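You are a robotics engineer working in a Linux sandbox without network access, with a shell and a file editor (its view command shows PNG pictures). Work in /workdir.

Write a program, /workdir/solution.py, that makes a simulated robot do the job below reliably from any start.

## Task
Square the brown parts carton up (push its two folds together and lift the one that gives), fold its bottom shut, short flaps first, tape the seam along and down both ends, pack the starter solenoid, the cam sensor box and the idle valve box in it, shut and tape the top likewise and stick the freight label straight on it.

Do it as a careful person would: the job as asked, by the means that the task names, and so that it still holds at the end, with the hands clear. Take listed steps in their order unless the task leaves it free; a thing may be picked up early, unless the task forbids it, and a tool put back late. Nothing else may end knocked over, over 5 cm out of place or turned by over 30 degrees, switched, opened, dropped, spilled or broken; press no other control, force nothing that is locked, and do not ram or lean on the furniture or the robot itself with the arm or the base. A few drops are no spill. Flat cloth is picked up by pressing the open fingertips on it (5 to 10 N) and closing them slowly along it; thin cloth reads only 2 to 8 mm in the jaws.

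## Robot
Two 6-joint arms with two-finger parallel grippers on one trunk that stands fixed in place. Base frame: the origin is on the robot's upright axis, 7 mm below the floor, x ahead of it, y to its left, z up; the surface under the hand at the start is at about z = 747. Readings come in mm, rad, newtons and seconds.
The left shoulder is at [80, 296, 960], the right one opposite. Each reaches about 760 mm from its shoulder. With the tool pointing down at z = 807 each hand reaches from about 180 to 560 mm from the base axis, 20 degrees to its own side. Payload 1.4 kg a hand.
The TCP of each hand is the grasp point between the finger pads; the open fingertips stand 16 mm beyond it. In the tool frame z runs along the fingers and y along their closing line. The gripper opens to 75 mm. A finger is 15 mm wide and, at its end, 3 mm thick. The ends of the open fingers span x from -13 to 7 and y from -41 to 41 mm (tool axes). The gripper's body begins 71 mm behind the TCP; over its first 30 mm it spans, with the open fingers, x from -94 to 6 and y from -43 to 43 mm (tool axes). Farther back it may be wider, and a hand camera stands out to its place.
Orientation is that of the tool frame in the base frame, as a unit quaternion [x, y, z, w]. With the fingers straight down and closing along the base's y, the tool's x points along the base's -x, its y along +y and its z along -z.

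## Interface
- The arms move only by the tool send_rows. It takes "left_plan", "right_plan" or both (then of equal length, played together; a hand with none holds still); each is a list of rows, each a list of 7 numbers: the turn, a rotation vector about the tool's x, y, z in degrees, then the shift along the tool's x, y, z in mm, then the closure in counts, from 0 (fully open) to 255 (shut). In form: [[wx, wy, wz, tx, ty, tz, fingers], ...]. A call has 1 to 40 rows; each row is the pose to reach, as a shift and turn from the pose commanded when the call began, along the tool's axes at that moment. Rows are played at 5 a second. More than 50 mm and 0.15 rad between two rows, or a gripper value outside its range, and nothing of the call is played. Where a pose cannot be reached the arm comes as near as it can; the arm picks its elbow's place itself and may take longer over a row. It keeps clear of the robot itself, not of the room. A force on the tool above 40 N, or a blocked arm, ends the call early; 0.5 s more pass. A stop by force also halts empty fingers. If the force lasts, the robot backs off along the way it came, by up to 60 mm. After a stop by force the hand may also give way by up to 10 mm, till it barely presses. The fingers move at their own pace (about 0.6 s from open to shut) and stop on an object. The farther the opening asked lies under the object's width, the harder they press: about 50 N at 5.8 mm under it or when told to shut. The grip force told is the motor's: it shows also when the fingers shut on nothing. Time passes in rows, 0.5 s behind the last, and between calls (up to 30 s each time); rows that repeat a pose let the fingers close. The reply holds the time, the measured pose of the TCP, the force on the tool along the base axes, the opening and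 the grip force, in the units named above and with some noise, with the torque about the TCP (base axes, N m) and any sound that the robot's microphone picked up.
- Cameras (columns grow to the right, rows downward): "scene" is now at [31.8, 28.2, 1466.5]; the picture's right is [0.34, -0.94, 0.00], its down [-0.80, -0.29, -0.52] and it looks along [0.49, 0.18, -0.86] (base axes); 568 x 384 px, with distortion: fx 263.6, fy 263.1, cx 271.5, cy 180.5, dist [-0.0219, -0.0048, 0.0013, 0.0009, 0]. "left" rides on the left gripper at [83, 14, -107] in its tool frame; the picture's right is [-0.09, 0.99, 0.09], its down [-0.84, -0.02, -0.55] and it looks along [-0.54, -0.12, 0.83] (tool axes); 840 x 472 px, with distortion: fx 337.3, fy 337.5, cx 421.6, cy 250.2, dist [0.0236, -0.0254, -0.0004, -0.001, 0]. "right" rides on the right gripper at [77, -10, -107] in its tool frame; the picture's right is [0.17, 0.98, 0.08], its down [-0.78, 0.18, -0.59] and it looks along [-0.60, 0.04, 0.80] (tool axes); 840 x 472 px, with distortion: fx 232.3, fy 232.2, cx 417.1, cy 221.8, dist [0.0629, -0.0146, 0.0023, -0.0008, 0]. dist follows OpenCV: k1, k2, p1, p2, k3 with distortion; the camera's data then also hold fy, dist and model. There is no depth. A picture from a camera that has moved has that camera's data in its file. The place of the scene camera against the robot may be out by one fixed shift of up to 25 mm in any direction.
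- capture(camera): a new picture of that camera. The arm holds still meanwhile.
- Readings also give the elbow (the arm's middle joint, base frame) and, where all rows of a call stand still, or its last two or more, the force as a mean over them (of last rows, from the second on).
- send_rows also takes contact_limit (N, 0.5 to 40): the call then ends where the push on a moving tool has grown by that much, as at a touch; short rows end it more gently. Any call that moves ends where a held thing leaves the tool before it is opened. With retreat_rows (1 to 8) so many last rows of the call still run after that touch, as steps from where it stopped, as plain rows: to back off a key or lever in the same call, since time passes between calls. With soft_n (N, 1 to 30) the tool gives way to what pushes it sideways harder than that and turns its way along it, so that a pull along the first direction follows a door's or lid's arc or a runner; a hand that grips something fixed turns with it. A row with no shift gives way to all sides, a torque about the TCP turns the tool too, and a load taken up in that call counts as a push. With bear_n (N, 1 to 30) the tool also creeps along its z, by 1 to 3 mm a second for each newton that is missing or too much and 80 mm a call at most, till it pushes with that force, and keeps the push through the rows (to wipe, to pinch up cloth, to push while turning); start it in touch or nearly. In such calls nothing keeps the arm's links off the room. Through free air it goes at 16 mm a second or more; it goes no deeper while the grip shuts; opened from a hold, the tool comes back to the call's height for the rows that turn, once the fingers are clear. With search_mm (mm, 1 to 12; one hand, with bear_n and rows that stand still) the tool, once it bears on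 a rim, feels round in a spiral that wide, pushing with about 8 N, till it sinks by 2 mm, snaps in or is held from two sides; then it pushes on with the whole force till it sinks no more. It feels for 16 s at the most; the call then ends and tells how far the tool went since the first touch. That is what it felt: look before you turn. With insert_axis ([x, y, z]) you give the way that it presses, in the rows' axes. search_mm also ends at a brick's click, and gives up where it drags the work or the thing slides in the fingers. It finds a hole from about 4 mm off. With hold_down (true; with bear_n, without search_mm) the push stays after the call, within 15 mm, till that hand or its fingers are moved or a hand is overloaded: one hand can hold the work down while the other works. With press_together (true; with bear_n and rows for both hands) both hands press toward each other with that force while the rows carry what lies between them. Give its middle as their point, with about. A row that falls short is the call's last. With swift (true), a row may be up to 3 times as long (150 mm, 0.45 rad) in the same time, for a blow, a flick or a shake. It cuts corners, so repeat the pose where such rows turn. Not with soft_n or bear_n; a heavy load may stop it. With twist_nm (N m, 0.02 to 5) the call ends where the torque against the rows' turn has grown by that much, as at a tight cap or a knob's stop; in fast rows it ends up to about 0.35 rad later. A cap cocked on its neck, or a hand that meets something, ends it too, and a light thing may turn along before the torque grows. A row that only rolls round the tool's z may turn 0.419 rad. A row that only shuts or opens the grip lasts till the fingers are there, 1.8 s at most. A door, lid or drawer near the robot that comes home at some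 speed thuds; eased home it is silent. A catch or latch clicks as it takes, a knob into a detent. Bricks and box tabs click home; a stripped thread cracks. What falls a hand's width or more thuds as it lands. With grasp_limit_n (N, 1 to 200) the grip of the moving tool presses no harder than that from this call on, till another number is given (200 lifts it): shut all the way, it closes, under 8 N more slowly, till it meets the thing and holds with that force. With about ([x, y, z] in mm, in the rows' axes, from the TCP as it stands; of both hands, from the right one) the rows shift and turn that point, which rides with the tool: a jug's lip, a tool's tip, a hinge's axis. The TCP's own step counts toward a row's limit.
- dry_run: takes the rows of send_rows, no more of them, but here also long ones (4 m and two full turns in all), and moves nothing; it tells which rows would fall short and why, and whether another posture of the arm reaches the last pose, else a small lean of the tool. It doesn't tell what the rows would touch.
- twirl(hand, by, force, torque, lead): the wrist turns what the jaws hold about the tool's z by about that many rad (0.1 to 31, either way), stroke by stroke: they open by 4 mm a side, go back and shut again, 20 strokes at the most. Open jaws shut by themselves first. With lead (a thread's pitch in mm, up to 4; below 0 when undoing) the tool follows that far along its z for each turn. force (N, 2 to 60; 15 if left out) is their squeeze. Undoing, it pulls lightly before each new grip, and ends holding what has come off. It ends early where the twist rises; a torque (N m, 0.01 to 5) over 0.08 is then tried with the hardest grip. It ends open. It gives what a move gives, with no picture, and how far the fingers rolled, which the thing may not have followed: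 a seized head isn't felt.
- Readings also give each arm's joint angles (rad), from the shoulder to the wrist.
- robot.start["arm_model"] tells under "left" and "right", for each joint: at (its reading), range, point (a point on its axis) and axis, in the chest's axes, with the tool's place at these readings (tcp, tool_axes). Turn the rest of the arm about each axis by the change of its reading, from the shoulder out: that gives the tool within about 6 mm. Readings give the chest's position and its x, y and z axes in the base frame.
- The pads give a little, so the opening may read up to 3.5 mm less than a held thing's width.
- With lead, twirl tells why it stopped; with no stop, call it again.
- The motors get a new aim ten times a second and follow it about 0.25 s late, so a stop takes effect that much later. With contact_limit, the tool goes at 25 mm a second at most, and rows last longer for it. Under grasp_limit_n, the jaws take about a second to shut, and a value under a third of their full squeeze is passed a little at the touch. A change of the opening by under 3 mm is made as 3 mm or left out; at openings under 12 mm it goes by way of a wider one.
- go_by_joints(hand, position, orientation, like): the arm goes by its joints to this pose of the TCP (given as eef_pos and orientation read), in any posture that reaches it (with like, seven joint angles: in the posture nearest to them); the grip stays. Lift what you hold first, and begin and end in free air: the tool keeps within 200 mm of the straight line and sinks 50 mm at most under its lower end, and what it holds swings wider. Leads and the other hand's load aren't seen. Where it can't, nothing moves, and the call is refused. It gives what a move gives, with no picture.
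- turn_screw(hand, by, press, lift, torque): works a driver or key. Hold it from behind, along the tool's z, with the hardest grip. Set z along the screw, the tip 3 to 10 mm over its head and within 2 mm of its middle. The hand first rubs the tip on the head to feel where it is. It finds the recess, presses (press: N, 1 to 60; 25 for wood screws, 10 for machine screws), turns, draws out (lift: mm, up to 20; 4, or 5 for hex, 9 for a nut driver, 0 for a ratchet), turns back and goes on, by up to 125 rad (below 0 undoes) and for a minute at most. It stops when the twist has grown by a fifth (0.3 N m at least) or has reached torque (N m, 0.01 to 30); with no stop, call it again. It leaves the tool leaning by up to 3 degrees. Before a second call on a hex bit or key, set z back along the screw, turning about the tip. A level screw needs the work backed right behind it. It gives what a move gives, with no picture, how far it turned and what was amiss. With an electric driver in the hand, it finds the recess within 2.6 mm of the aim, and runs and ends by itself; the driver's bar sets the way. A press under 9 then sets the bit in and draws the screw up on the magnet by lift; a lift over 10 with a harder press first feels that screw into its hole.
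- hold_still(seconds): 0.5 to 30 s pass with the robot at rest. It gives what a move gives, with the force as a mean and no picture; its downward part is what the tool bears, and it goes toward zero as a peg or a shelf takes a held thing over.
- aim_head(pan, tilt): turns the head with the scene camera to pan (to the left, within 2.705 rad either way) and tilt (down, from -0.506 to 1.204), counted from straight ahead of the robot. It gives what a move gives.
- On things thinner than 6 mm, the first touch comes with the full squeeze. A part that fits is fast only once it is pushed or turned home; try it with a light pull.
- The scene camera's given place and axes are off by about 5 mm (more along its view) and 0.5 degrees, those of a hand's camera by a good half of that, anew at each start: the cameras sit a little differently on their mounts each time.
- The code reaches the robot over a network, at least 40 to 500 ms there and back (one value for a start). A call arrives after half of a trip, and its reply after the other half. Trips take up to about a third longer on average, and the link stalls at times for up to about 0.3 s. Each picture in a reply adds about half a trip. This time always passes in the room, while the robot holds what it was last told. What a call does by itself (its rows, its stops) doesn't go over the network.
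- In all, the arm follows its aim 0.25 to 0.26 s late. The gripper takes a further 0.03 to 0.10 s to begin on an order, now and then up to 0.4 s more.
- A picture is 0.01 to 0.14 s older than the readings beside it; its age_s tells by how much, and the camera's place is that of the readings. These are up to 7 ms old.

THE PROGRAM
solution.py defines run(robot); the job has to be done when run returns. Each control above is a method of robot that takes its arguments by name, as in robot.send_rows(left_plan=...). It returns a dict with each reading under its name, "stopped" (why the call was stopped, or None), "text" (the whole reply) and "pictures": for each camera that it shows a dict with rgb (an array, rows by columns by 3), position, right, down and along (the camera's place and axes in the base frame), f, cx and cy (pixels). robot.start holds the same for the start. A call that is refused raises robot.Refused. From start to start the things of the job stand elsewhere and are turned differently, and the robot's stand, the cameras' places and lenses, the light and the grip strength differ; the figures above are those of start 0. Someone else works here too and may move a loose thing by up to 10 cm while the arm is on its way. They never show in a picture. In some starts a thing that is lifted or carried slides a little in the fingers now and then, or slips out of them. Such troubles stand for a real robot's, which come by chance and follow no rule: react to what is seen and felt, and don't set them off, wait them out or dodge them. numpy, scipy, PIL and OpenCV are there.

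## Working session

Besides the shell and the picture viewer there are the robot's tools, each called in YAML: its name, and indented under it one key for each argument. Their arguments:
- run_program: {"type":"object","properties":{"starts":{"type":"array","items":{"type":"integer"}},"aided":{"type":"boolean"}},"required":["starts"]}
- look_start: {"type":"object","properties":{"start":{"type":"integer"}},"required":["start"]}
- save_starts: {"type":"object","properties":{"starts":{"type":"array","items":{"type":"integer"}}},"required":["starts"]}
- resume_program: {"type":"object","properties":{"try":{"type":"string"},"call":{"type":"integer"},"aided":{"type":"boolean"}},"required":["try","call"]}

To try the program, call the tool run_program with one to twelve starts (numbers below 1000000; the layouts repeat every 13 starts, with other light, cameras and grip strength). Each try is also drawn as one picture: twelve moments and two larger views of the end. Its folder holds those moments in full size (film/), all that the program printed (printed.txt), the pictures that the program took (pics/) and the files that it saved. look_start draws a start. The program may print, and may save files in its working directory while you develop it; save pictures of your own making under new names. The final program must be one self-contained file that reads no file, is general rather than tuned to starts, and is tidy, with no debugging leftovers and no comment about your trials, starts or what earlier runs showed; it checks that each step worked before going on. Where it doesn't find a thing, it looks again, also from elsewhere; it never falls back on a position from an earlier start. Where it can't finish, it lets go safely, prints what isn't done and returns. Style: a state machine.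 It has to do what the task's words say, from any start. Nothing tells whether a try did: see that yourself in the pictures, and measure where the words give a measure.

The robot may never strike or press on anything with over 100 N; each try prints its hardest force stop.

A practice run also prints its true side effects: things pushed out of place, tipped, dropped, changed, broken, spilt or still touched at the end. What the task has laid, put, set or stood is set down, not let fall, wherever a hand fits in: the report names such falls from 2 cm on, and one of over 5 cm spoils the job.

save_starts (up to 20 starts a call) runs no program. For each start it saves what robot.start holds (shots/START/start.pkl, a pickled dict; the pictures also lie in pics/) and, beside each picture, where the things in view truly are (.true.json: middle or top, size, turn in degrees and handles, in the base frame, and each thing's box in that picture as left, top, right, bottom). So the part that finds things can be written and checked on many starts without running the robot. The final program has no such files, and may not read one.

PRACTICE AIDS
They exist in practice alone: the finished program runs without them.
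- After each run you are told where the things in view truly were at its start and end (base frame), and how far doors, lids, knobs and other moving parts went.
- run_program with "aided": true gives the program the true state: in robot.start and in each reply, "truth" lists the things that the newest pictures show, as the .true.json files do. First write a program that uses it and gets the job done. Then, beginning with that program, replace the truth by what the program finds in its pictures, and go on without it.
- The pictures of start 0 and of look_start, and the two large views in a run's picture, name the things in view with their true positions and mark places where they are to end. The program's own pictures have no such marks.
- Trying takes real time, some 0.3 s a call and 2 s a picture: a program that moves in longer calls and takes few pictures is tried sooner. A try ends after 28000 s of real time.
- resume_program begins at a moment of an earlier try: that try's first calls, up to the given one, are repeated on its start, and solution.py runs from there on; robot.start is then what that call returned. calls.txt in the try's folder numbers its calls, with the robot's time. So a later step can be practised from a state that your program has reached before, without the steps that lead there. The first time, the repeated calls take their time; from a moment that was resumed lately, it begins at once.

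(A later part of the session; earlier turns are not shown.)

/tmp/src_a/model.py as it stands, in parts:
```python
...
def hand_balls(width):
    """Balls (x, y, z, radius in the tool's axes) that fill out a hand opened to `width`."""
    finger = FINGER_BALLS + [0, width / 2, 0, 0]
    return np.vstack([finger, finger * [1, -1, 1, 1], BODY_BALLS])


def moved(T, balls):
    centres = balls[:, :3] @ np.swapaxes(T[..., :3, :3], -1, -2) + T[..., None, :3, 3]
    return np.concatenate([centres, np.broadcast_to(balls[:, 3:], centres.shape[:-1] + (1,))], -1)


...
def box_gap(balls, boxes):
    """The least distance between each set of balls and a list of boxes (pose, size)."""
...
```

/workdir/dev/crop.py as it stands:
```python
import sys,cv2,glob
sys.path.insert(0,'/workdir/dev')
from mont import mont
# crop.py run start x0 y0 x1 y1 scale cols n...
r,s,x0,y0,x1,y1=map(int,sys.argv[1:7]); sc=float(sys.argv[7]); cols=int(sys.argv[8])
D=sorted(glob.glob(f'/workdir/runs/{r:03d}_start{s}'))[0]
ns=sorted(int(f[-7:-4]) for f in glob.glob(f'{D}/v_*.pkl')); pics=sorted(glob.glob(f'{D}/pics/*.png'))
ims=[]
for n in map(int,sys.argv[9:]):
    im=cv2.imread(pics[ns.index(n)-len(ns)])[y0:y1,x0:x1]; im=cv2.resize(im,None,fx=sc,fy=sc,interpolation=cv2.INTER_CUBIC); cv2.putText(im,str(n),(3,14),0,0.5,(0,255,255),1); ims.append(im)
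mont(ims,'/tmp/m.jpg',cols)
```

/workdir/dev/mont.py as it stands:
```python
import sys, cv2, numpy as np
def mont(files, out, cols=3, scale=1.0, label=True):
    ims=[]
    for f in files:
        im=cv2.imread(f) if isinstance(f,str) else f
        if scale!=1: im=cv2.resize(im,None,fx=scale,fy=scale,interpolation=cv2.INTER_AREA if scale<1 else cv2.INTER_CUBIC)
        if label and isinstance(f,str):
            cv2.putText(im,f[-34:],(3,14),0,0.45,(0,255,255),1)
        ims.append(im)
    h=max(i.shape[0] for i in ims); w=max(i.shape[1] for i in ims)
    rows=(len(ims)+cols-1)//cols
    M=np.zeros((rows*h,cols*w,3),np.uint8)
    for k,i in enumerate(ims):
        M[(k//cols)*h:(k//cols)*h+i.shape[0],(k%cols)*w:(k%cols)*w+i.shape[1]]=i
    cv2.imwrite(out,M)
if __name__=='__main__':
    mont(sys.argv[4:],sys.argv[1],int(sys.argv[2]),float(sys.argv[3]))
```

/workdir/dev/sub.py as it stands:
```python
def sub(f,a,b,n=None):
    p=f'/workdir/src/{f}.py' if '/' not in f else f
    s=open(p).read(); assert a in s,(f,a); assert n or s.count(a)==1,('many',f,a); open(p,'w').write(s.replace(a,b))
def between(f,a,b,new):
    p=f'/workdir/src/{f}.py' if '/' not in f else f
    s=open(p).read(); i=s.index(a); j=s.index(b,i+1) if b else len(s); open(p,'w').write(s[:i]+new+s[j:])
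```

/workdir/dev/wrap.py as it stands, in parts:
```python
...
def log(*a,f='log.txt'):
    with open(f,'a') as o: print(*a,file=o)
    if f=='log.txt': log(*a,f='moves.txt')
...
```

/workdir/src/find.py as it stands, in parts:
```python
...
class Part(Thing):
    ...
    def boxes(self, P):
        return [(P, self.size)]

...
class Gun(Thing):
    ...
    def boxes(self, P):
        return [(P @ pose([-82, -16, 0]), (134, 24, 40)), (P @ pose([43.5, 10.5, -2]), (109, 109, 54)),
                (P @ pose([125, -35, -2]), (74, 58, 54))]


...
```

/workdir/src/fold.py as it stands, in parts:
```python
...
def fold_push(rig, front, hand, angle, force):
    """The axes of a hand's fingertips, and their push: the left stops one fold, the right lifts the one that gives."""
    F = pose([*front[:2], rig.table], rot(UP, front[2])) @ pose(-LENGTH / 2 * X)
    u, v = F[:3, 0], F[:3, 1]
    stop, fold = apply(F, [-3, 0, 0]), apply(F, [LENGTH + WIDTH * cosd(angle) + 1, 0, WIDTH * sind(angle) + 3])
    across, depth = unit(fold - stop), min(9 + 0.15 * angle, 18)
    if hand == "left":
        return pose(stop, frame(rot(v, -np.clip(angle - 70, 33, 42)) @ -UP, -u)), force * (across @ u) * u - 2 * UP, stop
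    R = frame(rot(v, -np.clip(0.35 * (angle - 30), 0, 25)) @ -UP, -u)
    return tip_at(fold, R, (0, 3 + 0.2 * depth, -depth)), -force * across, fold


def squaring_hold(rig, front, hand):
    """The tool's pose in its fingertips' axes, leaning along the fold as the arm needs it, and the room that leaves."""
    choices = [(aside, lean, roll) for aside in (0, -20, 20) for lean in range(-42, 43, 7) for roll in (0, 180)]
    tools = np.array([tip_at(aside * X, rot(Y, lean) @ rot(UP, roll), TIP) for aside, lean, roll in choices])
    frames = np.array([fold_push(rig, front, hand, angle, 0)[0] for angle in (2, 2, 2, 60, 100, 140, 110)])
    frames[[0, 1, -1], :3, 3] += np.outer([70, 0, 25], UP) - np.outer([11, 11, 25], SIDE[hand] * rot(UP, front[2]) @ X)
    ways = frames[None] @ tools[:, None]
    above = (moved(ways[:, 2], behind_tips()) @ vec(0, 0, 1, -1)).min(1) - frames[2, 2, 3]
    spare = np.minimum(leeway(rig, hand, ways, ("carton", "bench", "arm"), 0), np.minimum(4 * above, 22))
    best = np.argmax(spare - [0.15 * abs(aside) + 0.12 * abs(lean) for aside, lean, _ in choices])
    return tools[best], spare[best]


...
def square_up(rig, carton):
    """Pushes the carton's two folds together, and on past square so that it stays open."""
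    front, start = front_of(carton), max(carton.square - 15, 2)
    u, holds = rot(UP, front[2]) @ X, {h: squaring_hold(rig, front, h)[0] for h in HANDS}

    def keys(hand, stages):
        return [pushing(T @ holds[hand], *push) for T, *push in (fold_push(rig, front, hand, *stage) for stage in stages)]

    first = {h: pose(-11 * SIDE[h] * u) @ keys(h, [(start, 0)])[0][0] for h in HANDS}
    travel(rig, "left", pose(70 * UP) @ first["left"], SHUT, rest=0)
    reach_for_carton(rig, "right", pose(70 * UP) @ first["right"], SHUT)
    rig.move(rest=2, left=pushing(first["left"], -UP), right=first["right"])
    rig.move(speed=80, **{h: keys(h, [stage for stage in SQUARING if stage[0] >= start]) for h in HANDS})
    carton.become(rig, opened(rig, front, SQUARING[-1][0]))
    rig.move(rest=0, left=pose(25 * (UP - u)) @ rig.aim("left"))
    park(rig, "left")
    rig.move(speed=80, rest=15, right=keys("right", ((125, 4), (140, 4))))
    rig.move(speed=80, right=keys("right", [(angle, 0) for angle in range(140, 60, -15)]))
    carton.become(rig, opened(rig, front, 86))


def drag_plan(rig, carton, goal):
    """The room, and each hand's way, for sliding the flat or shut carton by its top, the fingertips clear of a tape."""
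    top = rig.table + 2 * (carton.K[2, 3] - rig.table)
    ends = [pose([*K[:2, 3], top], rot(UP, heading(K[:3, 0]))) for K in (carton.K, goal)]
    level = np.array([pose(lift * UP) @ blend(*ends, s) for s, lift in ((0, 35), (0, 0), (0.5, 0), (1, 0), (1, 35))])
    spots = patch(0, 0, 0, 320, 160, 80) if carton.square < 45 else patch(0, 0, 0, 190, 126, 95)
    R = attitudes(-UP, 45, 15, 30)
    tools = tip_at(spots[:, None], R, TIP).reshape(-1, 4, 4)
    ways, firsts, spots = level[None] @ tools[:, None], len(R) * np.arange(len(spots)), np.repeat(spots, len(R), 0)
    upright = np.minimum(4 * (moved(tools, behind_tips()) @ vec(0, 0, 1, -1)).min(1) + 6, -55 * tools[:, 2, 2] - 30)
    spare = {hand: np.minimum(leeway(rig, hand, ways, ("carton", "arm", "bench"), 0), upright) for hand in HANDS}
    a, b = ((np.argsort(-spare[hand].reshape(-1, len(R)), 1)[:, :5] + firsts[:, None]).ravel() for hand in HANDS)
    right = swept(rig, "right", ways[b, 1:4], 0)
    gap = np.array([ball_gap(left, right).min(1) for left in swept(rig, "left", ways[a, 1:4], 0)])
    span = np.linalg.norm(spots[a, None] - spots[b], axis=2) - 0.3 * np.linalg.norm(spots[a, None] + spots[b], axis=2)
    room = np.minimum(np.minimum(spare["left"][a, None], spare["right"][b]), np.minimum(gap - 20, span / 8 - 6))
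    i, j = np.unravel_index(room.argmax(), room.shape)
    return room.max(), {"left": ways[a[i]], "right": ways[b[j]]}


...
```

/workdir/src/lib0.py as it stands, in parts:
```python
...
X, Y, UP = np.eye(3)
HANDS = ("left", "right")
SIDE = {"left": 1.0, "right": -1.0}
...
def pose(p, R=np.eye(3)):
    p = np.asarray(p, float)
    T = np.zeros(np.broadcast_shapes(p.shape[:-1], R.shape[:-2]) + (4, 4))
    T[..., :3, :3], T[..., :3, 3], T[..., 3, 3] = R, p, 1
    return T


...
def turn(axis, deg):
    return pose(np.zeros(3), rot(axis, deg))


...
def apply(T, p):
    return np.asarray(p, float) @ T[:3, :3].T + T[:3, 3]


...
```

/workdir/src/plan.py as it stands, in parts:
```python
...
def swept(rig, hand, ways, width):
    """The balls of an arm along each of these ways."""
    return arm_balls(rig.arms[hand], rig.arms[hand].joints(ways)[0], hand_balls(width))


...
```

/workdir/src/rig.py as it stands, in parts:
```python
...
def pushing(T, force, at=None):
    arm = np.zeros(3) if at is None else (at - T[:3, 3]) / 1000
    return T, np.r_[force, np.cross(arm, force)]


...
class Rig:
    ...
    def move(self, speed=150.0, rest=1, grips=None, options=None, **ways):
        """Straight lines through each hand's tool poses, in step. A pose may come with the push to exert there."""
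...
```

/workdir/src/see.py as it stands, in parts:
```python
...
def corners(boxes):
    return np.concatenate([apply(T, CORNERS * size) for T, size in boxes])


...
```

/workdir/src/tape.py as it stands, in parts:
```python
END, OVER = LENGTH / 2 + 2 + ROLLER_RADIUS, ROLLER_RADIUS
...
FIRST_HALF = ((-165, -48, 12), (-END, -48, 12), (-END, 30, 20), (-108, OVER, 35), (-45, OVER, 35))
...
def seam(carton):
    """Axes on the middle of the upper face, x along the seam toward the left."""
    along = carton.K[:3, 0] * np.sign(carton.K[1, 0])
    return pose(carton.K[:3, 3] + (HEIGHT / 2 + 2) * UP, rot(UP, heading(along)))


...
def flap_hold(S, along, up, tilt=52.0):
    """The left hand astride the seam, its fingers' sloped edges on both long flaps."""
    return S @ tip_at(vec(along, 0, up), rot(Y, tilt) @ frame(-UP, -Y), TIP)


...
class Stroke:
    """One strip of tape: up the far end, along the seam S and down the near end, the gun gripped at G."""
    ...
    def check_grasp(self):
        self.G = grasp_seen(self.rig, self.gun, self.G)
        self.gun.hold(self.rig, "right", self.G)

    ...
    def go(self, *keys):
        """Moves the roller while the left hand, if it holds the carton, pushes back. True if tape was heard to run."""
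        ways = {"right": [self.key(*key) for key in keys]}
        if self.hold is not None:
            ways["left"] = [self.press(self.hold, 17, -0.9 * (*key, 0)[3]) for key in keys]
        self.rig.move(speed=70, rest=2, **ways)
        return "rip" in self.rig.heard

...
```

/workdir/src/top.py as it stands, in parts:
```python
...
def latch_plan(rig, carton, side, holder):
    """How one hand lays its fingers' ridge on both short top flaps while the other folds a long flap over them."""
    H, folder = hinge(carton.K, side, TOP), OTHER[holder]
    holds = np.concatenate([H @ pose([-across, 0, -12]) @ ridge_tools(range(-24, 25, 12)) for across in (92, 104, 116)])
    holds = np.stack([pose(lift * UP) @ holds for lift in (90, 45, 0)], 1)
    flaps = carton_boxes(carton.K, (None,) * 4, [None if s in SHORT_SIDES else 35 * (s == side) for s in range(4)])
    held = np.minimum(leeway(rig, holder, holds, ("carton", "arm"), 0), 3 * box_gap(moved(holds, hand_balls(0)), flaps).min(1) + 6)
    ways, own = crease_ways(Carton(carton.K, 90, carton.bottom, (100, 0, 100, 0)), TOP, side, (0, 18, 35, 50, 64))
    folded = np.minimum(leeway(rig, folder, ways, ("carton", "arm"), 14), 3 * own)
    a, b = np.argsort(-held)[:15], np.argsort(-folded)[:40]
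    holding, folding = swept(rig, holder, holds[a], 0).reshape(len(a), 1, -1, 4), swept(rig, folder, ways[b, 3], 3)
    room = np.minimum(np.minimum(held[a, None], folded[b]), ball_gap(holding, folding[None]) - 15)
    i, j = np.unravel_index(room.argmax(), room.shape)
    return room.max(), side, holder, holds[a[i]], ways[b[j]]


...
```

View /tmp/m.jpg

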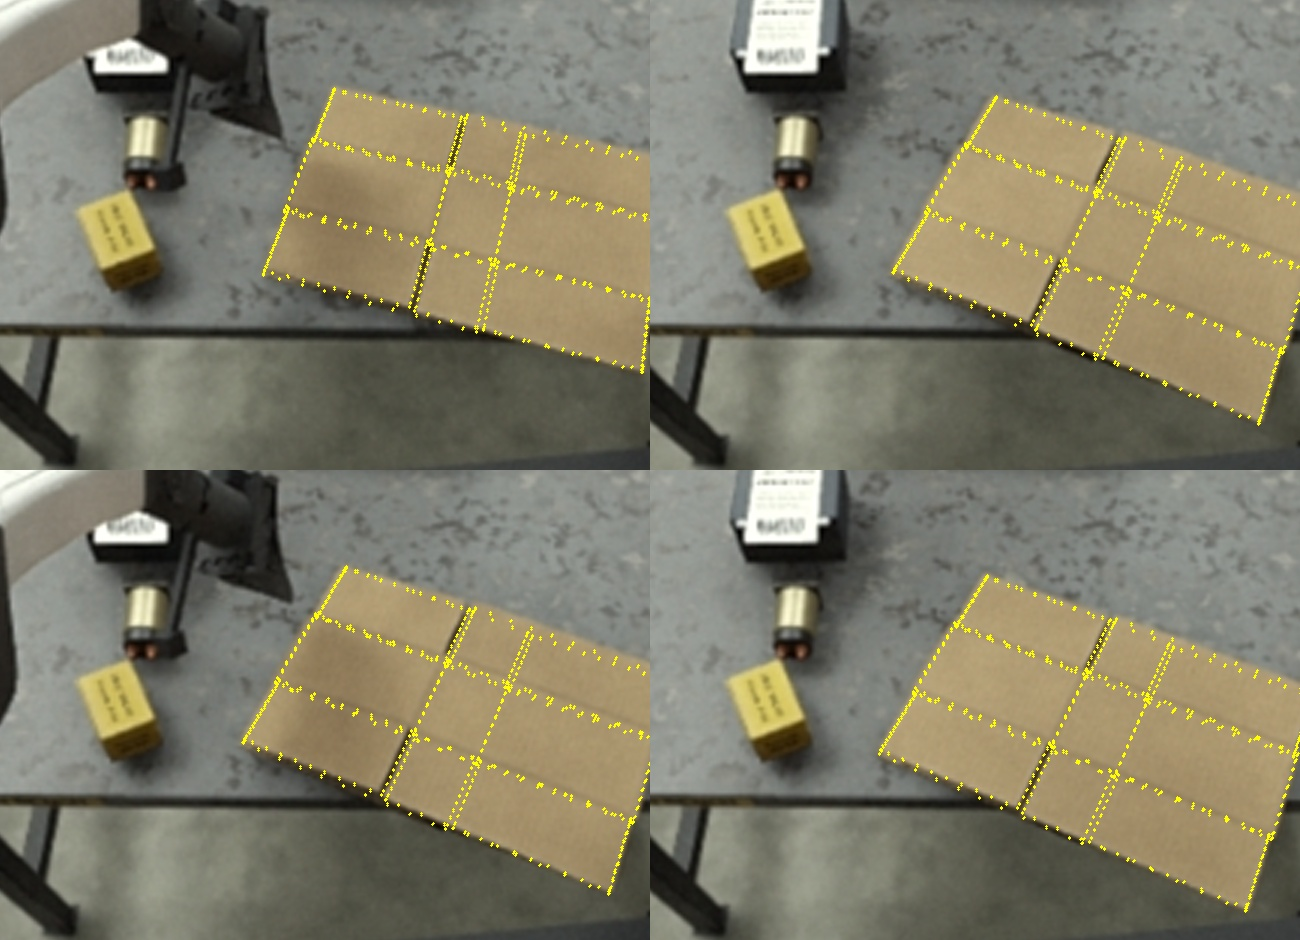

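```bash
cd /workdir; sed -n '/^196  grasp/,/^215  seen/p;/^222  grasp/,/^256  seen/p;/^370 latch/,/^385  seen/p' runs/081_start0/moves.txt | cut -c1-150;  python3 dev/crop.py 81 0 150 40 420 260 1.9 3 190 198 215
```

```text
196  grasp [-2.   0.1  0.3] [ 0.  -0.2  0. ] 1.0
  197 travel<reach_for_carton r[632 -212 1067] d[2 1 -3] r[0 0 0] F[0 0 -5] o21.8
  199 travel<shut_flaps l[446 -88 1026] d[-1 3 -4] r[1 1 0] F[-1 1 -1] o75.1
  200 shut_flaps<tape l[448 -90 993] d[1 0 3] r[0 0 0] F[1 0 2] o75.1
  201 shut_flaps<tape l[447 -88 972] d[-1 2 2] r[0 0 0] F[0 -1 9] o64.3
  202 shut_flaps<tape l[444 -86 943] d[-3 5 -2] r[1 1 0] F[1 1 15] o50.0
203  grasp [ 0.5  0.2 -0.3] [0. 1. 0.] 1.0
  204 up_the_far_end<tape r[632 -212 1067] d[1 1 -2] r[-1 0 0] F[0 -1 -4] o21.8 l[448 -90 946] d[-2 2 -5] r[0 0 0] F[0 1 17] o50.0
    roller [-165 -48 12] [-167 0 -50]
  205 up_the_far_end<tape r[601 -190 1063] d[0 4 -6] r[0 1 1] F[5 -2 -4] o21.8 l[451 -90 947] d[0 2 -4] r[0 0 0] F[-4 4 16] o50.0
    roller [-130 -48 12 5] [-125 -2 -54]
!! 205 the tape does not stick to the far end @ up_the_far_end<tape<tape<tape_bottom
== 205 tape_bottom 1 499 s cpu 29
  206 withdraw<step l[451 -89 947] d[1 3 -4] r[1 0 1] F[-2 2 16] o69.4
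  207 back_off<withdraw l[425 -51 1007] d[0 0 -5] r[1 0 0] F[0 0 0] o70.0
  208 travel<park l[322 438 1008] d[-2 2 3] r[1 1 0] F[1 0 0] o70.0
  209 back_off<withdraw r[562 -211 1100] d[2 2 -6] r[0 0 0] F[-3 0 -7] o21.8
  210 travel<withdraw r[415 -603 828] d[-1 -2 1] r[-1 0 0] F[-2 2 -4] o21.8
  211 withdraw<step r[417 -604 786] d[1 -3 4] r[-1 0 0] F[1 0 -3] o21.8
  212 withdraw<step r[422 -603 791] d[6 -2 9] r[0 -2 0] F[0 0 0] o41.8
  213 back_off<withdraw r[414 -606 880] d[-2 0 -5] r[0 1 0] F[0 0 -1] o41.8
  214 travel<park r[170 -581 1004] d[2 -1 0] r[0 0 0] F[2 0 0] o41.8
215  seen 0 [436 -86 142] d [-60 37 -4] 88 [88 50 88 47] [81 81] |  |[493 -30 878] y141 t90
222  grasp [-1.3 -0.1  0.7] [ 0. -1.  0.] 1.0
  223 travel<reach_for_carton r[566 -188 1066] d[2 -2 -3] r[0 0 -1] F[-1 0 -4] o21.8
  225 travel<shut_flaps l[388 -47 1028] d[-2 2 -2] r[1 0 0] F[-1 1 -1] o75.1
  226 shut_flaps<tape l[386 -45 981] d[-5 5 -8] r[2 1 0] F[0 0 1] o75.1
  227 shut_flaps<tape l[381 -39 956] d[-9 11 -13] r[4 3 0] F[0 0 7] o64.3
  228 shut_flaps<tape l[386 -46 943] d[-4 3 -1] r[1 1 0] F[1 -1 15] o50.0
229  grasp [ 0.3  0.2 -0.7] [0. 1. 0.] 1.0
  230 up_the_far_end<tape r[566 -186 1069] d[2 0 0] r[-1 0 0] F[1 0 -4] o21.8 l[391 -49 946] d[-2 2 -5] r[1 0 0] F[0 -1 16] o50.0
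    roller [-165 -48 12] [-168 -1 -48]
  231 up_the_far_end<tape r[536 -161 1065] d[0 3 -4] r[0 1 0] F[3 -2 -4] o21.8 l[394 -50 947] d[1 2 -4] r[0 0 0] F[-2 2 16] o50.0 rip
    roller [-130 -48 12 5] [-125 -1 -52]
  232 up_the_far_end<tape r[536 -162 1084] d[0 2 -7] r[0 1 0] F[3 -3 -4] o21.8 l[394 -50 947] d[1 2 -4] r[0 0 0] F[-3 2 17] o50.0 rip
    roller [-130 -25 12 5] [-125 1 -32]
  233 up_the_far_end<tape r[536 -162 1108] d[0 2 -9] r[0 1 0] F[3 -2 -5] o21.8 l[394 -50 947] d[1 2 -4] r[0 0 0] F[-2 2 16] o50.0 rip
    roller [-130 0 12 5] [-125 0 -9]
  234 up_the_far_end<tape r[539 -165 1113] d[2 1 -4] r[0 0 0] F[0 0 -4] o21.8 l[391 -49 946] d[-2 2 -5] r[1 1 0] F[1 -1 16] o50.0
    roller [-134 0 12] [-136 -1 -4]
  235 up_the_far_end<tape r[464 -105 1129] d[2 1 -3] r[0 1 0] F[1 0 -3] o21.8 l[385 -43 940] d[-3 5 -4] r[1 1 0] F[1 0 18] o50.0
    roller [-109 30 35] [-109 -2 27]
  236 along_the_seam<tape r[461 -104 1111] d[0 1 -3] r[0 1 0] F[-1 0 0] o21.8 l[385 -43 940] d[-3 5 -4] r[1 1 0] F[0 0 18] o50.0 rip
    roller [-108 12 35 0 6] [-105 0 8]
  237 along_the_seam<tape r[437 -84 1109] d[1 1 -5] r[0 1 0] F[0 -1 3] o21.8 l[387 -44 942] d[-1 3 -3] r[1 1 0] F[1 0 17] o50.0 rip
    roller [-75 12 35 1 8] [-73 0 7]
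  238 along_the_seam<tape r[413 -66 1109] d[1 1 -4] r[0 1 0] F[1 0 4] o21.8 l[302 22 1010] d[0 2 -4] r[1 1 0] F[0 -1 -2] o50.0 rip
  239 travel<park l[320 437 1009] d[-3 1 3] r[1 0 0] F[0 -1 -1] o50.0
  240 along_the_seam<tape r[287 33 1096] d[-1 2 -2] r[1 2 0] F[0 -1 4] o21.8 rip rip rip
    roller [85 12 45 1 8] [93 -1 6]
  241 travel<down_the_near_end l[453 -22 977] d[-2 2 0] r[1 0 0] F[-1 0 1] o0.0
  242 down_the_near_end<tape l[453 -21 941] d[-2 3 -1] r[1 0 0] F[0 0 17] o0.0
  243 down_the_near_end<tape r[267 49 1087] d[-1 2 -2] r[1 1 0] F[0 0 2] o21.8 l[453 -21 941] d[-2 3 -2] r[1 1 0] F[-1 -1 18] o0.0 rip
    roller [98 12 50 1 6] [104 -1 7]
  244 down_the_near_end<tape r[229 78 1062] d[-1 1 -1] r[0 1 0] F[0 0 -4] o21.8 l[453 -21 941] d[-3 3 -2] r[1 1 0] F[0 -1 18] o0.0
    roller [136 -6 54] [139 1 -8]
  245 settle<down_the_near_end r[233 76 1061] d[-1 2 -2] r[0 1 0] F[0 0 -3] o21.8 l[453 -21 941] d[-3 3 -2] r[1 1 0] F[1 0 17] o0.0
    roller [132 -6 54] [135 0 -9]
  246 down_the_near_end<tape r[237 71 1060] d[2 -2 -2] r[-1 0 -1] F[-3 2 -4] o21.8 l[451 -21 940] d[-4 3 -3] r[1 2 0] F[2 -2 17] o0.0 rip
    roller [130 -6 54 -5] [127 4 -7]
  247 down_the_near_end<tape r[237 71 1012] d[1 -2 2] r[0 0 -1] F[-3 2 -4] o21.8 l[451 -21 940] d[-4 3 -3] r[1 2 0] F[3 -3 16] o0.0 rip
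    roller [130 -58 54 -5] [127 3 -56]
  248 down_the_near_end<tape r[217 89 1142] d[0 2 -3] r[0 1 0] F[-1 0 -5] o21.8 l[452 -22 941] d[-4 3 -2] r[1 1 0] F[0 -1 17] o0.0 snap
    roller [175 60 45] [177 -1 56]
  249 down_the_near_end<tape l[453 -22 970] d[-3 2 -7] r[0 2 0] F[0 0 0] o0.0
  250 travel<park l[323 437 1007] d[0 1 2] r[0 0 0] F[0 0 0] o0.0
  251 travel<tape r[418 -606 832] d[0 -3 1] r[-1 1 0] F[-1 2 -4] o21.8
  252 lay_gun<tape r[419 -607 785] d[0 -3 4] r[-1 0 0] F[0 1 -2] o21.8
  253 lay_gun<tape r[426 -604 792] d[8 -1 11] r[0 -2 0] F[0 0 0] o54.7
  254 lay_gun<tape r[417 -602 837] d[-2 1 -4] r[0 1 0] F[0 0 -1] o54.7
  255 travel<park r[169 -580 1004] d[1 0 0] r[0 1 0] F[0 -1 0] o54.7
256  seen 0 [438 -87 143] d [1 -1 1] 90 [90 90 90 90] [81 73] |  |[493 -30 878] y141 t90
370 latch
  371 travel<reach_for_carton l[309 5 930] d[-3 3 -1] r[1 0 0] F[0 0 -2] o40.1
  373 pinch<latch l[324 -35 921] d[-2 5 -2] r[1 0 0] F[-1 1 1] o40.1
  374 pinch<latch l[325 -36 921] d[-1 4 -2] r[1 0 0] F[0 1 0] o2.7
  375 travel<latch r[437 -44 949] d[-1 -1 -4] r[-1 0 0] F[-1 0 0] o0.0
NOTE 376 ['the right forearm leant on something, up to 9 N']
  376 latch<fold_top_short r[447 -42 878] d[9 1 15] r[0 -3 0] F[-1 0 5] o0.0
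NOTE 377 ['the right forearm leant on something, up to 9 N']
  377 latch<fold_top_short l[362 -27 910] d[-1 1 0] r[1 -3 0] F[0 -1 1] o2.7
NOTE 378 ['the right forearm leant on something, up to 8 N']
  378 latch<fold_top_short r[437 -44 945] d[-1 0 -8] r[0 1 0] F[1 0 -1] o0.0
  379 travel<park r[169 -581 1005] d[1 -1 1] r[0 1 0] F[0 0 1] o0.0
  380 latch<fold_top_short l[385 -19 884] d[0 2 -1] r[1 -1 1] F[0 0 2] o2.7
  381 latch<fold_top_short l[365 -26 909] d[1 2 -2] r[0 -1 0] F[1 -2 0] o2.7
  382 unpinch<latch l[362 -25 909] d[-2 3 -2] r[1 0 0] F[0 0 -1] o19.7
  383 unpinch<latch l[352 17 915] d[-1 2 -3] r[1 0 0] F[1 0 0] o19.7
  384 travel<park l[322 436 1007] d[-1 0 2] r[0 0 0] F[1 0 0] o19.7
385  seen 0 [435 -105 -70] d [0 -1 1] 90 [86 27 86 0] [96 82] |  |[520 -83 799] y-71 t90
```

View /tmp/m.jpg

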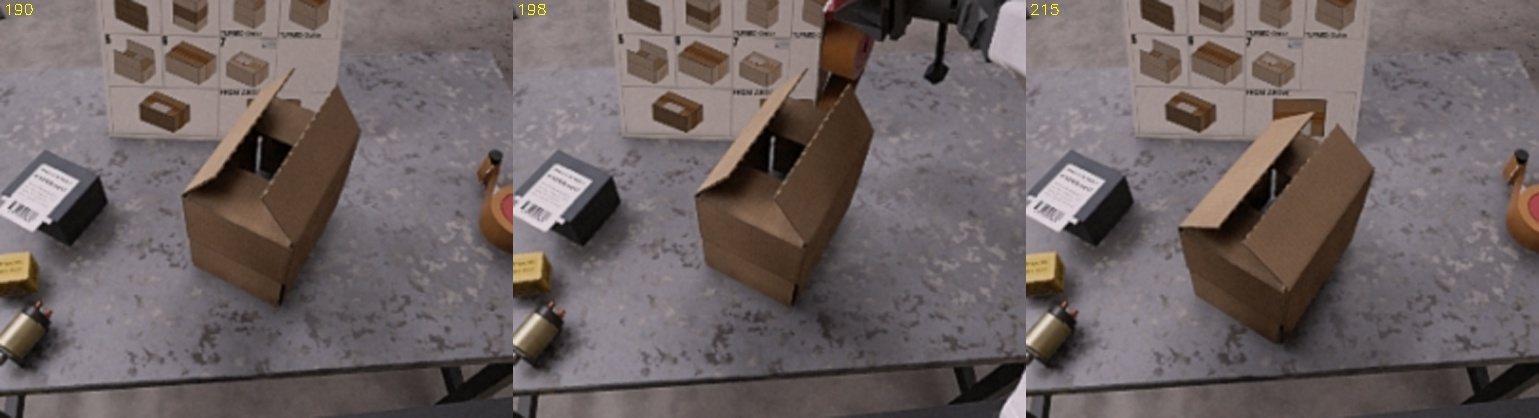

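```bash
cd /workdir; cat > /tmp/e.py <<'E'
exec(open('/workdir/dev/sub.py').read())
sub('top','3 * box_gap(moved(holds, hand_balls(0)), flaps).min(1) + 6','3 * box_gap(swept(rig, holder, holds, 0), flaps).min(1) + 6')
sub('fold','top = rig.table + 2 * (carton.K[2, 3] - rig.table)','top = corners(carton.boxes())[:, 2].max() - 3')
sub('fold','''    stop, fold = apply(F, [-3, 0, 0]), ''','''    stop, fold = apply(F, [-3, 0, 3]), ''')
sub('fold','force * (across @ u) * u - 2 * UP, stop','0.85 * force * (across @ u) * u - 4 * UP, stop')
sub('fold','''    first = {h: pose(-11 * SIDE[h] * u) @ keys(h, [(start, 0)])[0][0] for h in HANDS}
''','''    first = {h: pose(-9 * SIDE[h] * u) @ keys(h, [(start, 0)])[0][0] for h in HANDS}
    front[:2] -= 9 * u[:2]
''')
sub('fold','''    rig.move(rest=2, left=pushing(first["left"], -UP), right=first["right"])
''','''    rig.move(rest=0, **{h: pose(14 * UP) @ T for h, T in first.items()})
    rig.move(speed=35, left=[first["left"], pushing(first["left"], -3 * UP)], right=first["right"])
''')
sub('fold','np.outer([11, 11, 25]','np.outer([9, 9, 30]')
E
python3 /tmp/e.py; cat > /tmp/x.py <<'E'
def main(job):
    rig=job.rig; s=Stroke(rig,job.gun,seam(job.carton)); s.hold=flap_hold(s.S,45,3,34); s.check_grasp(); s.go(FIRST_HALF[0])
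    if s.go((-END,-48,12),(-END,-48,12,5)): return log('rip at once')
    S=s.S
    for yaw,up,lean,f in ((0,-48,12,5),(-3,-48,12,5),(3,-48,12,5),(0,-48,16,5),(0,-48,8,5),(0,-48,12,8),(0,-38,12,5),(0,-25,12,5)):
        s.S=S@pose(-END*X)@turn(UP,yaw)@pose(END*X)
        if s.go((-END,up,lean,f)): return log('rip',yaw,up,lean,f)
E
./mk runs/081_start0/v_203.pkl /tmp/x.py; sed -n '202,206p' runs/081_start0/calls.txt | cut -c1-100
```

```text
202 492.4 s send_rows
203 492.7 s capture
204 495.9 s send_rows
205 498.8 s send_rows
206 500.8 s send_rows
```

resume_program:
  try: "081_start0"
  call: 203

```text
start 0: the program ran to its end; ended at 504 s after 6 calls; force stops 1, the hardest at 40 N; side effects: wj carton back bottom is still touched; wj carton front bottom is still touched; wj tape gun is still touched; picture: runs/082_start0/film.png
truly, at the start (base frame, mm): starter solenoid middle [343.0, 258.0, 771.0], turned -37.0 degrees; brown parts carton inside top [429.0, 1.0, 830.0], turned -106.0 degrees; cam sensor box middle [445.0, 380.0, 765.0], turned 40.0 degrees; idle valve box middle [448.0, 285.0, 770.0], turned -88.0 degrees; freight label middle [559.0, 237.0, 822.0], turned -125.0 degrees; brown parts carton back bottom flap middle [340.0, -140.0, 758.0], turned to 0.0 degrees (shut 90.0, open 0.0); brown parts carton front bottom flap middle [384.0, 13.0, 748.0], turned to 0.0 degrees (shut 90.0, open 0.0); brown parts carton left bottom flap middle [397.0, 46.0, 755.0], turned to 0.0 degrees (shut 90.0, open 0.0); brown parts carton back wall middle [427.0, -165.0, 758.0], turned to 178.0 degrees (shut 90.0, open 0.0); brown parts carton left wall middle [481.0, 22.0, 755.0], turned to 2.0 degrees (shut 90.0, open 0.0);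 brown parts carton back top flap middle [515.0, -191.0, 758.0], turned to 0.0 degrees (shut 90.0, open 0.0); label feeder middle [580.0, 222.0, 784.0], turned -125.0 degrees; brown parts carton front top flap middle [559.0, -37.0, 748.0], turned to 0.0 degrees (shut 90.0, open 0.0); brown parts carton left top flap middle [565.0, -2.0, 755.0], turned to 0.0 degrees (shut 90.0, open 0.0)
truly, at the end (base frame, mm): starter solenoid middle [343.0, 258.0, 771.0], turned -37.0 degrees; brown parts carton inside top [501.0, -130.0, 923.0], turned 145.0 degrees; cam sensor box middle [445.0, 380.0, 765.0], turned 40.0 degrees; idle valve box middle [448.0, 285.0, 770.0], turned -88.0 degrees; freight label middle [559.0, 237.0, 822.0], turned -125.0 degrees; brown parts carton right bottom flap middle [438.0, -87.0, 925.0], turned to 90.1 degrees (shut 90.0, open 0.0); red tape gun middle [628.0, -212.0, 1028.0], turned -36.0 degrees; brown parts carton back bottom flap middle [476.0, -163.0, 929.0], turned to 90.3 degrees (shut 90.0, open 0.0); brown parts carton front bottom flap middle [525.0, -96.0, 929.0], turned to 90.3 degrees (shut 90.0, open 0.0); brown parts carton right wall middle [404.0, -63.0, 878.0], turned to 89.2 degrees (shut 90.0, open 0.0); brown parts carton back wall middle [453.0, -196.0, 878.0], turned to 90.8 degrees (shut 90.0, open 0.0); brown parts carton left bottom flap middle [563.0, -173.0, 925.0], turned to 90.1 degrees (shut 90.0, open 0.0); brown parts carton right top flap middle [404.0, -63.0, 791.0], turned to -0.1 degrees (shut 90.0, open 0.0); brown parts carton left wall middle [596.0, -196.0, 878.0], turned to 89.2 degrees (shut 90.0, open 0.0); brown parts carton back top flap middle [454.0, -196.0, 787.0], turned to 1.3 degrees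 (shut 90.0, open 0.0); brown parts carton front top flap middle [548.0, -63.0, 787.0], turned to 0.3 degrees (shut 90.0, open 0.0)
truly, parts that move: brown parts carton back bottom flap turns from 90 (shut) to 0 (open) degrees: 0 at the start, -2.4 to 90.3 on the way, 90.3 at the end; brown parts carton front bottom flap turns from 90 (shut) to 0 (open) degrees: 0 at the start, 0 to 90.3 on the way, 90.3 at the end; brown parts carton left bottom flap turns from 90 (shut) to 0 (open) degrees: 0 at the start, -5.7 to 153.3 on the way, 90.1 at the end; brown parts carton back wall turns from 90 (shut) to 0 (open) degrees: 178 at the start, 45 to 178 on the way, 90.8 at the end; brown parts carton left wall turns from 90 (shut) to 0 (open) degrees: 2 at the start, 2 to 135 on the way, 89.2 at the end; brown parts carton back top flap turns from 90 (shut) to 0 (open) degrees: 0 at the start, 0 to 12.1 on the way, 1.3 at the end; brown parts carton front top flap turns from 90 (shut) to 0 (open) degrees: 0 at the start, -0.8 to 1.7 on the way, 0.3 at the end; brown parts carton left top flap turns from 90 (shut) to 0 (open) degrees: 0 at the start, 0 to 0 on the way, -0 at the end
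```

```bash
cd /workdir; cat runs/082*/moves.txt | cut -c1-150
```

```text
204  grasp [-1.6  0.3 -0.5] [0.  0.5 0. ] 1.0
  205 main<run r[632 -212 1068] d[1 1 -1] r[0 0 0] F[0 0 -4] o21.8 l[448 -90 946] d[-2 2 -5] r[1 0 0] F[-1 2 16] o50.0
    roller [-165 -48 12] [-167 0 -49]
  206 main<run r[601 -189 1064] d[0 3 -5] r[0 1 1] F[5 -3 -3] o21.8 l[451 -90 947] d[0 2 -4] r[1 0 0] F[-3 2 16] o50.0
    roller [-130 -48 12 5] [-124 -2 -53]
  207 main<run r[602 -189 1064] d[0 3 -6] r[0 1 0] F[5 -2 -4] o21.8 l[451 -90 947] d[0 2 -4] r[1 0 0] F[-3 2 16] o50.0
    roller [-130 -48 12 5] [-125 -2 -54]
  208 main<run r[601 -190 1064] d[-1 3 -6] r[0 1 1] F[4 -2 -4] o21.8 l[451 -91 947] d[0 2 -4] r[0 0 0] F[-2 2 17] o50.0
    roller [-130 -48 12 5] [-124 -1 -54]
  209 main<run r[600 -190 1067] d[-2 2 -2] r[0 1 0] F[4 -2 -5] o21.8 l[451 -90 947] d[0 2 -4] r[0 0 0] F[-2 1 16] o50.0 rip
    roller [-130 -48 12 5] [-125 0 -50]
rip 3 -48 12 5
```

```bash
cd /workdir && wc -l src/*.py && cat mk && cat dev/wrap.py
```

```text
    99 src/calib.py
   310 src/find.py
   336 src/fold.py
   264 src/job.py
    68 src/label.py
   144 src/lib0.py
   108 src/model.py
   126 src/pack.py
   148 src/plan.py
   200 src/rig.py
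   147 src/see.py
   272 src/tape.py
    78 src/top.py
    70 src/turn.py
    53 src/vis0.py
  2423 total
#!/usr/bin/env python3
"""mk [final] [ck.pkl] [X=val ...] [extra.py]"""
import sys,base64
M='lib0 vis0 rig calib model plan see find fold tape turn pack top label job'.split()
s='\n\n'.join(open(f'/workdir/src/{m}.py').read().strip('\n')+'\n' for m in M)
if 'final' not in sys.argv:
    s+='\n\n'+open('/workdir/dev/wrap.py').read()
    for a in sys.argv[1:]:
        if a.endswith('.pkl'): s+='CK=%r\n'%base64.b64encode(open(a,'rb').read()).decode()
        elif a.endswith('.py'): s+=open(a).read()
        else: k,v=a.split('='); s+=f'{k}={v if v.isdigit() else repr(v)}\n'
open('/workdir/solution.py','w').write(s); compile(s,'solution.py','exec')
import pickle, base64, io, sys, time, traceback, zlib
np.set_printoptions(precision=1,suppress=True,linewidth=170)
def log(*a,f='log.txt'):
    with open(f,'a') as o: print(*a,file=o)
    if f=='log.txt': log(*a,f='moves.txt')
def I(a): return '['+' '.join(str(int(round(x))) for x in a)+']'
class Spy:
    def __init__(s,robot,n=0):
        s.r=robot; s.n=n; s.start=robot.start; s.Refused=robot.Refused; s.truth={}; s.fresh=set(); s.eat(robot.start)
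    def eat(s,r):
        s.fresh=set()
        for t in r.get('truth') or []:
            k=t['name'].replace('brown parts carton ','').replace('brown parts ',''); s.truth[k]=t; s.fresh.add(k)
    def __getattr__(s,name):
        def f(**k):
            r=getattr(s.r,name)(**k); s.n+=1; s.eat(r)

            ex=[l for l in r['text'].split('\n') if not l.startswith(('left_','right_','chest','head pan','clock','taken','stops so far','stopped in','heard: rip','heard: snap')) and 'joints allow' not in l]
            if ex: log('NOTE',s.n,ex)
            return r
        return f
def angles(sp):
    ab=lambda k:''.join(w[0] for w in k.split()[:2])
    c=sp.truth.get('carton') if 'carton' in sp.fresh else None
    w=[(180-sp.truth[k]['now'] if k[0]=='b' else sp.truth[k]['now']) for k in sorted(sp.fresh) if k.endswith('wall')]
    return (f"W={w[-1]:.0f} " if w else '')+' '.join(f"{ab(k)}={sp.truth[k]['now']:.0f}" for k in sorted(sp.fresh,key=lambda k:k.split()[::-1]) if k.endswith('flap') and abs(sp.truth[k]['now'])>1.5)+(f" |{I(c['centre'])} y{c['yaw']:.0f} t{c['tilt']}" if c else '')
class Pk(pickle.Pickler):
    def persistent_id(s,o):
        if isinstance(o,Spy): return 'SPY'
        if isinstance(o,type) and issubclass(o,Exception): return 'Failed'
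        if isinstance(o,type) and globals().get(o.__name__) is o: return o.__name__
        if isinstance(o,np.ndarray) and o.size>100000: return 'NONE'
class Uk(pickle.Unpickler):
    def persistent_load(s,k): return globals().get(k)
def dumps(o):
    b=io.BytesIO(); Pk(b).dump(o); return zlib.compress(b.getvalue())
def loads(b): return Uk(io.BytesIO(zlib.decompress(b))).load()
def checkpoint(job,tag='ck'): open(f'{tag}_{SPY.n:03d}.pkl','wb').write(dumps(dict(job=job,n=SPY.n,truth=SPY.truth)))
def around(owner,name):
    def deco(w):
        f=globals()[name] if owner is None else getattr(owner,name)
        g=lambda *a,**k:w(f,*a,**k)
        if owner is None: globals()[name]=g
        else: setattr(owner,name,g)
    return deco
def caller(n=2):
    return '<'.join([f.name for f in traceback.extract_stack()[::-1] if f.name not in ('<lambda>','_','caller','play','move','swing','grip','go','look','survey','work')][:n])
def P3(P): return I([*P[:2,3],heading(P[:3,0])])
@around(Rig,'play')
def _(f,rig,paths,*a,**k):
    try: return f(rig,paths,*a,**k)
    finally: log(' ',SPY.n,caller(),*[f"{h[0]}{I(rig.tool(h)[:3,3])} d{I((rig.tool(h)-rig.aim(h))[:3,3])} r{I(np.degrees(rotvec(rig.tool(h)[:3,:3]@rig.aim(h)[:3,:3].T)))} F{I(rig.reading[h+'_ft_force'])} o{rig.opening(h):.1f}" for h in paths],*rig.heard,f='moves.txt')
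@around(Rig,'look')
def _(f,rig,camera='scene'):
    v=f(rig,camera); rig.last_view=(camera,v.T); checkpoint(JOB,'v'); return v
SHARES=[]
@around(None,'fit_outline')
def _(f,*a,**k):
    r=f(*a,**k); SHARES.append(r[1]); return r
@around(Job,'look')
def _(f,job,*others):
    c=job.carton; K=c.K; del SHARES[:]; r='X'
    try: r=f(job,*others); return r
    finally:
        log(SPY.n,' seen',r,P3(c.K),'d',I([*(c.K-K)[:2,3],wrap(heading(c.K[:3,0])-heading(K[:3,0]))]),round(c.square),I(c.bottom if c.K[2,2]>-.5 else c.top),I(100*np.array(SHARES[-1-len(others):])),'|',angles(SPY)); checkpoint(job)
@around(Job,'step')
def _(f,job):
    log('==',SPY.n,job.state,job.tries,round(job.rig.reading['clock']),'s cpu',round(time.process_time())); checkpoint(job); return f(job)
def tinfo(t):
    x=SPY.truth.get({'gun':'red tape gun','feeder':'freight label'}.get(t.name,t.name)); return f"T{I([*x['centre'],x['yaw'],x['tilt']])}" if x else ''
@around(Thing,'locate')
def _(f,t,*a):
    r=f(t,*a); log(SPY.n,' locate',t.name,r and P3(t.P),round(t.scale,2),round(float(t.plainness),2),tinfo(t)); return r
@around(Thing,'confirm')
def _(f,t,*a):
    P=t.P; del SHARES[:]
    try: return f(t,*a)
    finally: log(SPY.n,' confirm',t.name,P3(P),P3(t.P),round(t.scale,2),round(max(SHARES,default=0),2),tinfo(t))
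@around(None,'grasp_seen')
def _(f,rig,t,G):
    r=f(rig,t,G); log(SPY.n,' grasp',r[:3,3]-G[:3,3],np.degrees(rotvec(r[:3,:3]@G[:3,:3].T)),SHARES[-1:] and round(SHARES[-1],2)); return r
@around(None,'roomiest')
def _(f,*a):
    r=f(*a)
    if 'standing' not in caller(3): log(SPY.n,' place',caller(1),P3(r[0]) if r[0].ndim==2 else I(r[0]),round(r[1]))
    return r
@around(Stroke,'go')
def _(f,s,*keys):
    r=f(s,*keys); log('    roller',I(keys[-1]),I(s.roller()),f='moves.txt'); return r
def _trace(name):
    @around(None,name)
    def _(f,*a,**k):
        log(SPY.n,name,*[P3(x) if isinstance(x,np.ndarray) and x.shape==(4,4) else x for x in a[2:4] if isinstance(x,int) or isinstance(x,np.ndarray) and x.shape==(4,4)]); return f(*a,**k)
for _n in 'steady press_shut drag square_up carry bend tuck push_down move_gun tape roll_over restage put_in tow latch lay_label rub_label seek_all_over'.split(): _trace(_n)
@around(Failed,'__init__')
def _(f,e,*a): f(e,*a); log('!!',SPY.n,a[0][:110],'@',caller(4))
def run(robot):
    global SPY,JOB
    if 'CK' in globals():
        d=loads(base64.b64decode(CK)); SPY=Spy(robot,d['n']); SPY.truth={**d['truth'],**SPY.truth}; JOB=d['job']; JOB.rig.robot=SPY; JOB.troubles=(Failed,robot.Refused); JOB.tries=0
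    else: SPY=Spy(robot); JOB=Job(SPY)
    try:
        if 'main' in globals(): return main(JOB)
        if 'CK' in globals() and JOB.carton is not None: JOB.look()
        if 'UNTIL' in globals():
            JOB.TRIES=globals().get('TRIES',2)
            while JOB.state not in (UNTIL,'done') and JOB.step(): pass
        else: JOB.run()
    except Exception as e: log('CRASH',' < '.join(f'{f.name}:{f.line[:70]}' for f in traceback.extract_tb(e.__traceback__)[:0:-1] if f.name not in ('_','<lambda>')),repr(e))
    log('END',SPY.n,JOB.state,round(JOB.rig.reading['clock']),'s cpu',round(time.process_time())); checkpoint(JOB)
@around(None,'route')
def _(f,rig,hand,goal,skip,width):
    try: return f(rig,hand,goal,skip,width)
    except Failed:
        q=np.array([rig.joints(hand),goal]); names=[*rig.room,'arm']
        log('   route',*q,{n:I(g) for n in names for g in [clearance(rig,hand,q,[m for m in names if m!=n],width)] if g.min()<25}); checkpoint(JOB,'route'); raise
```

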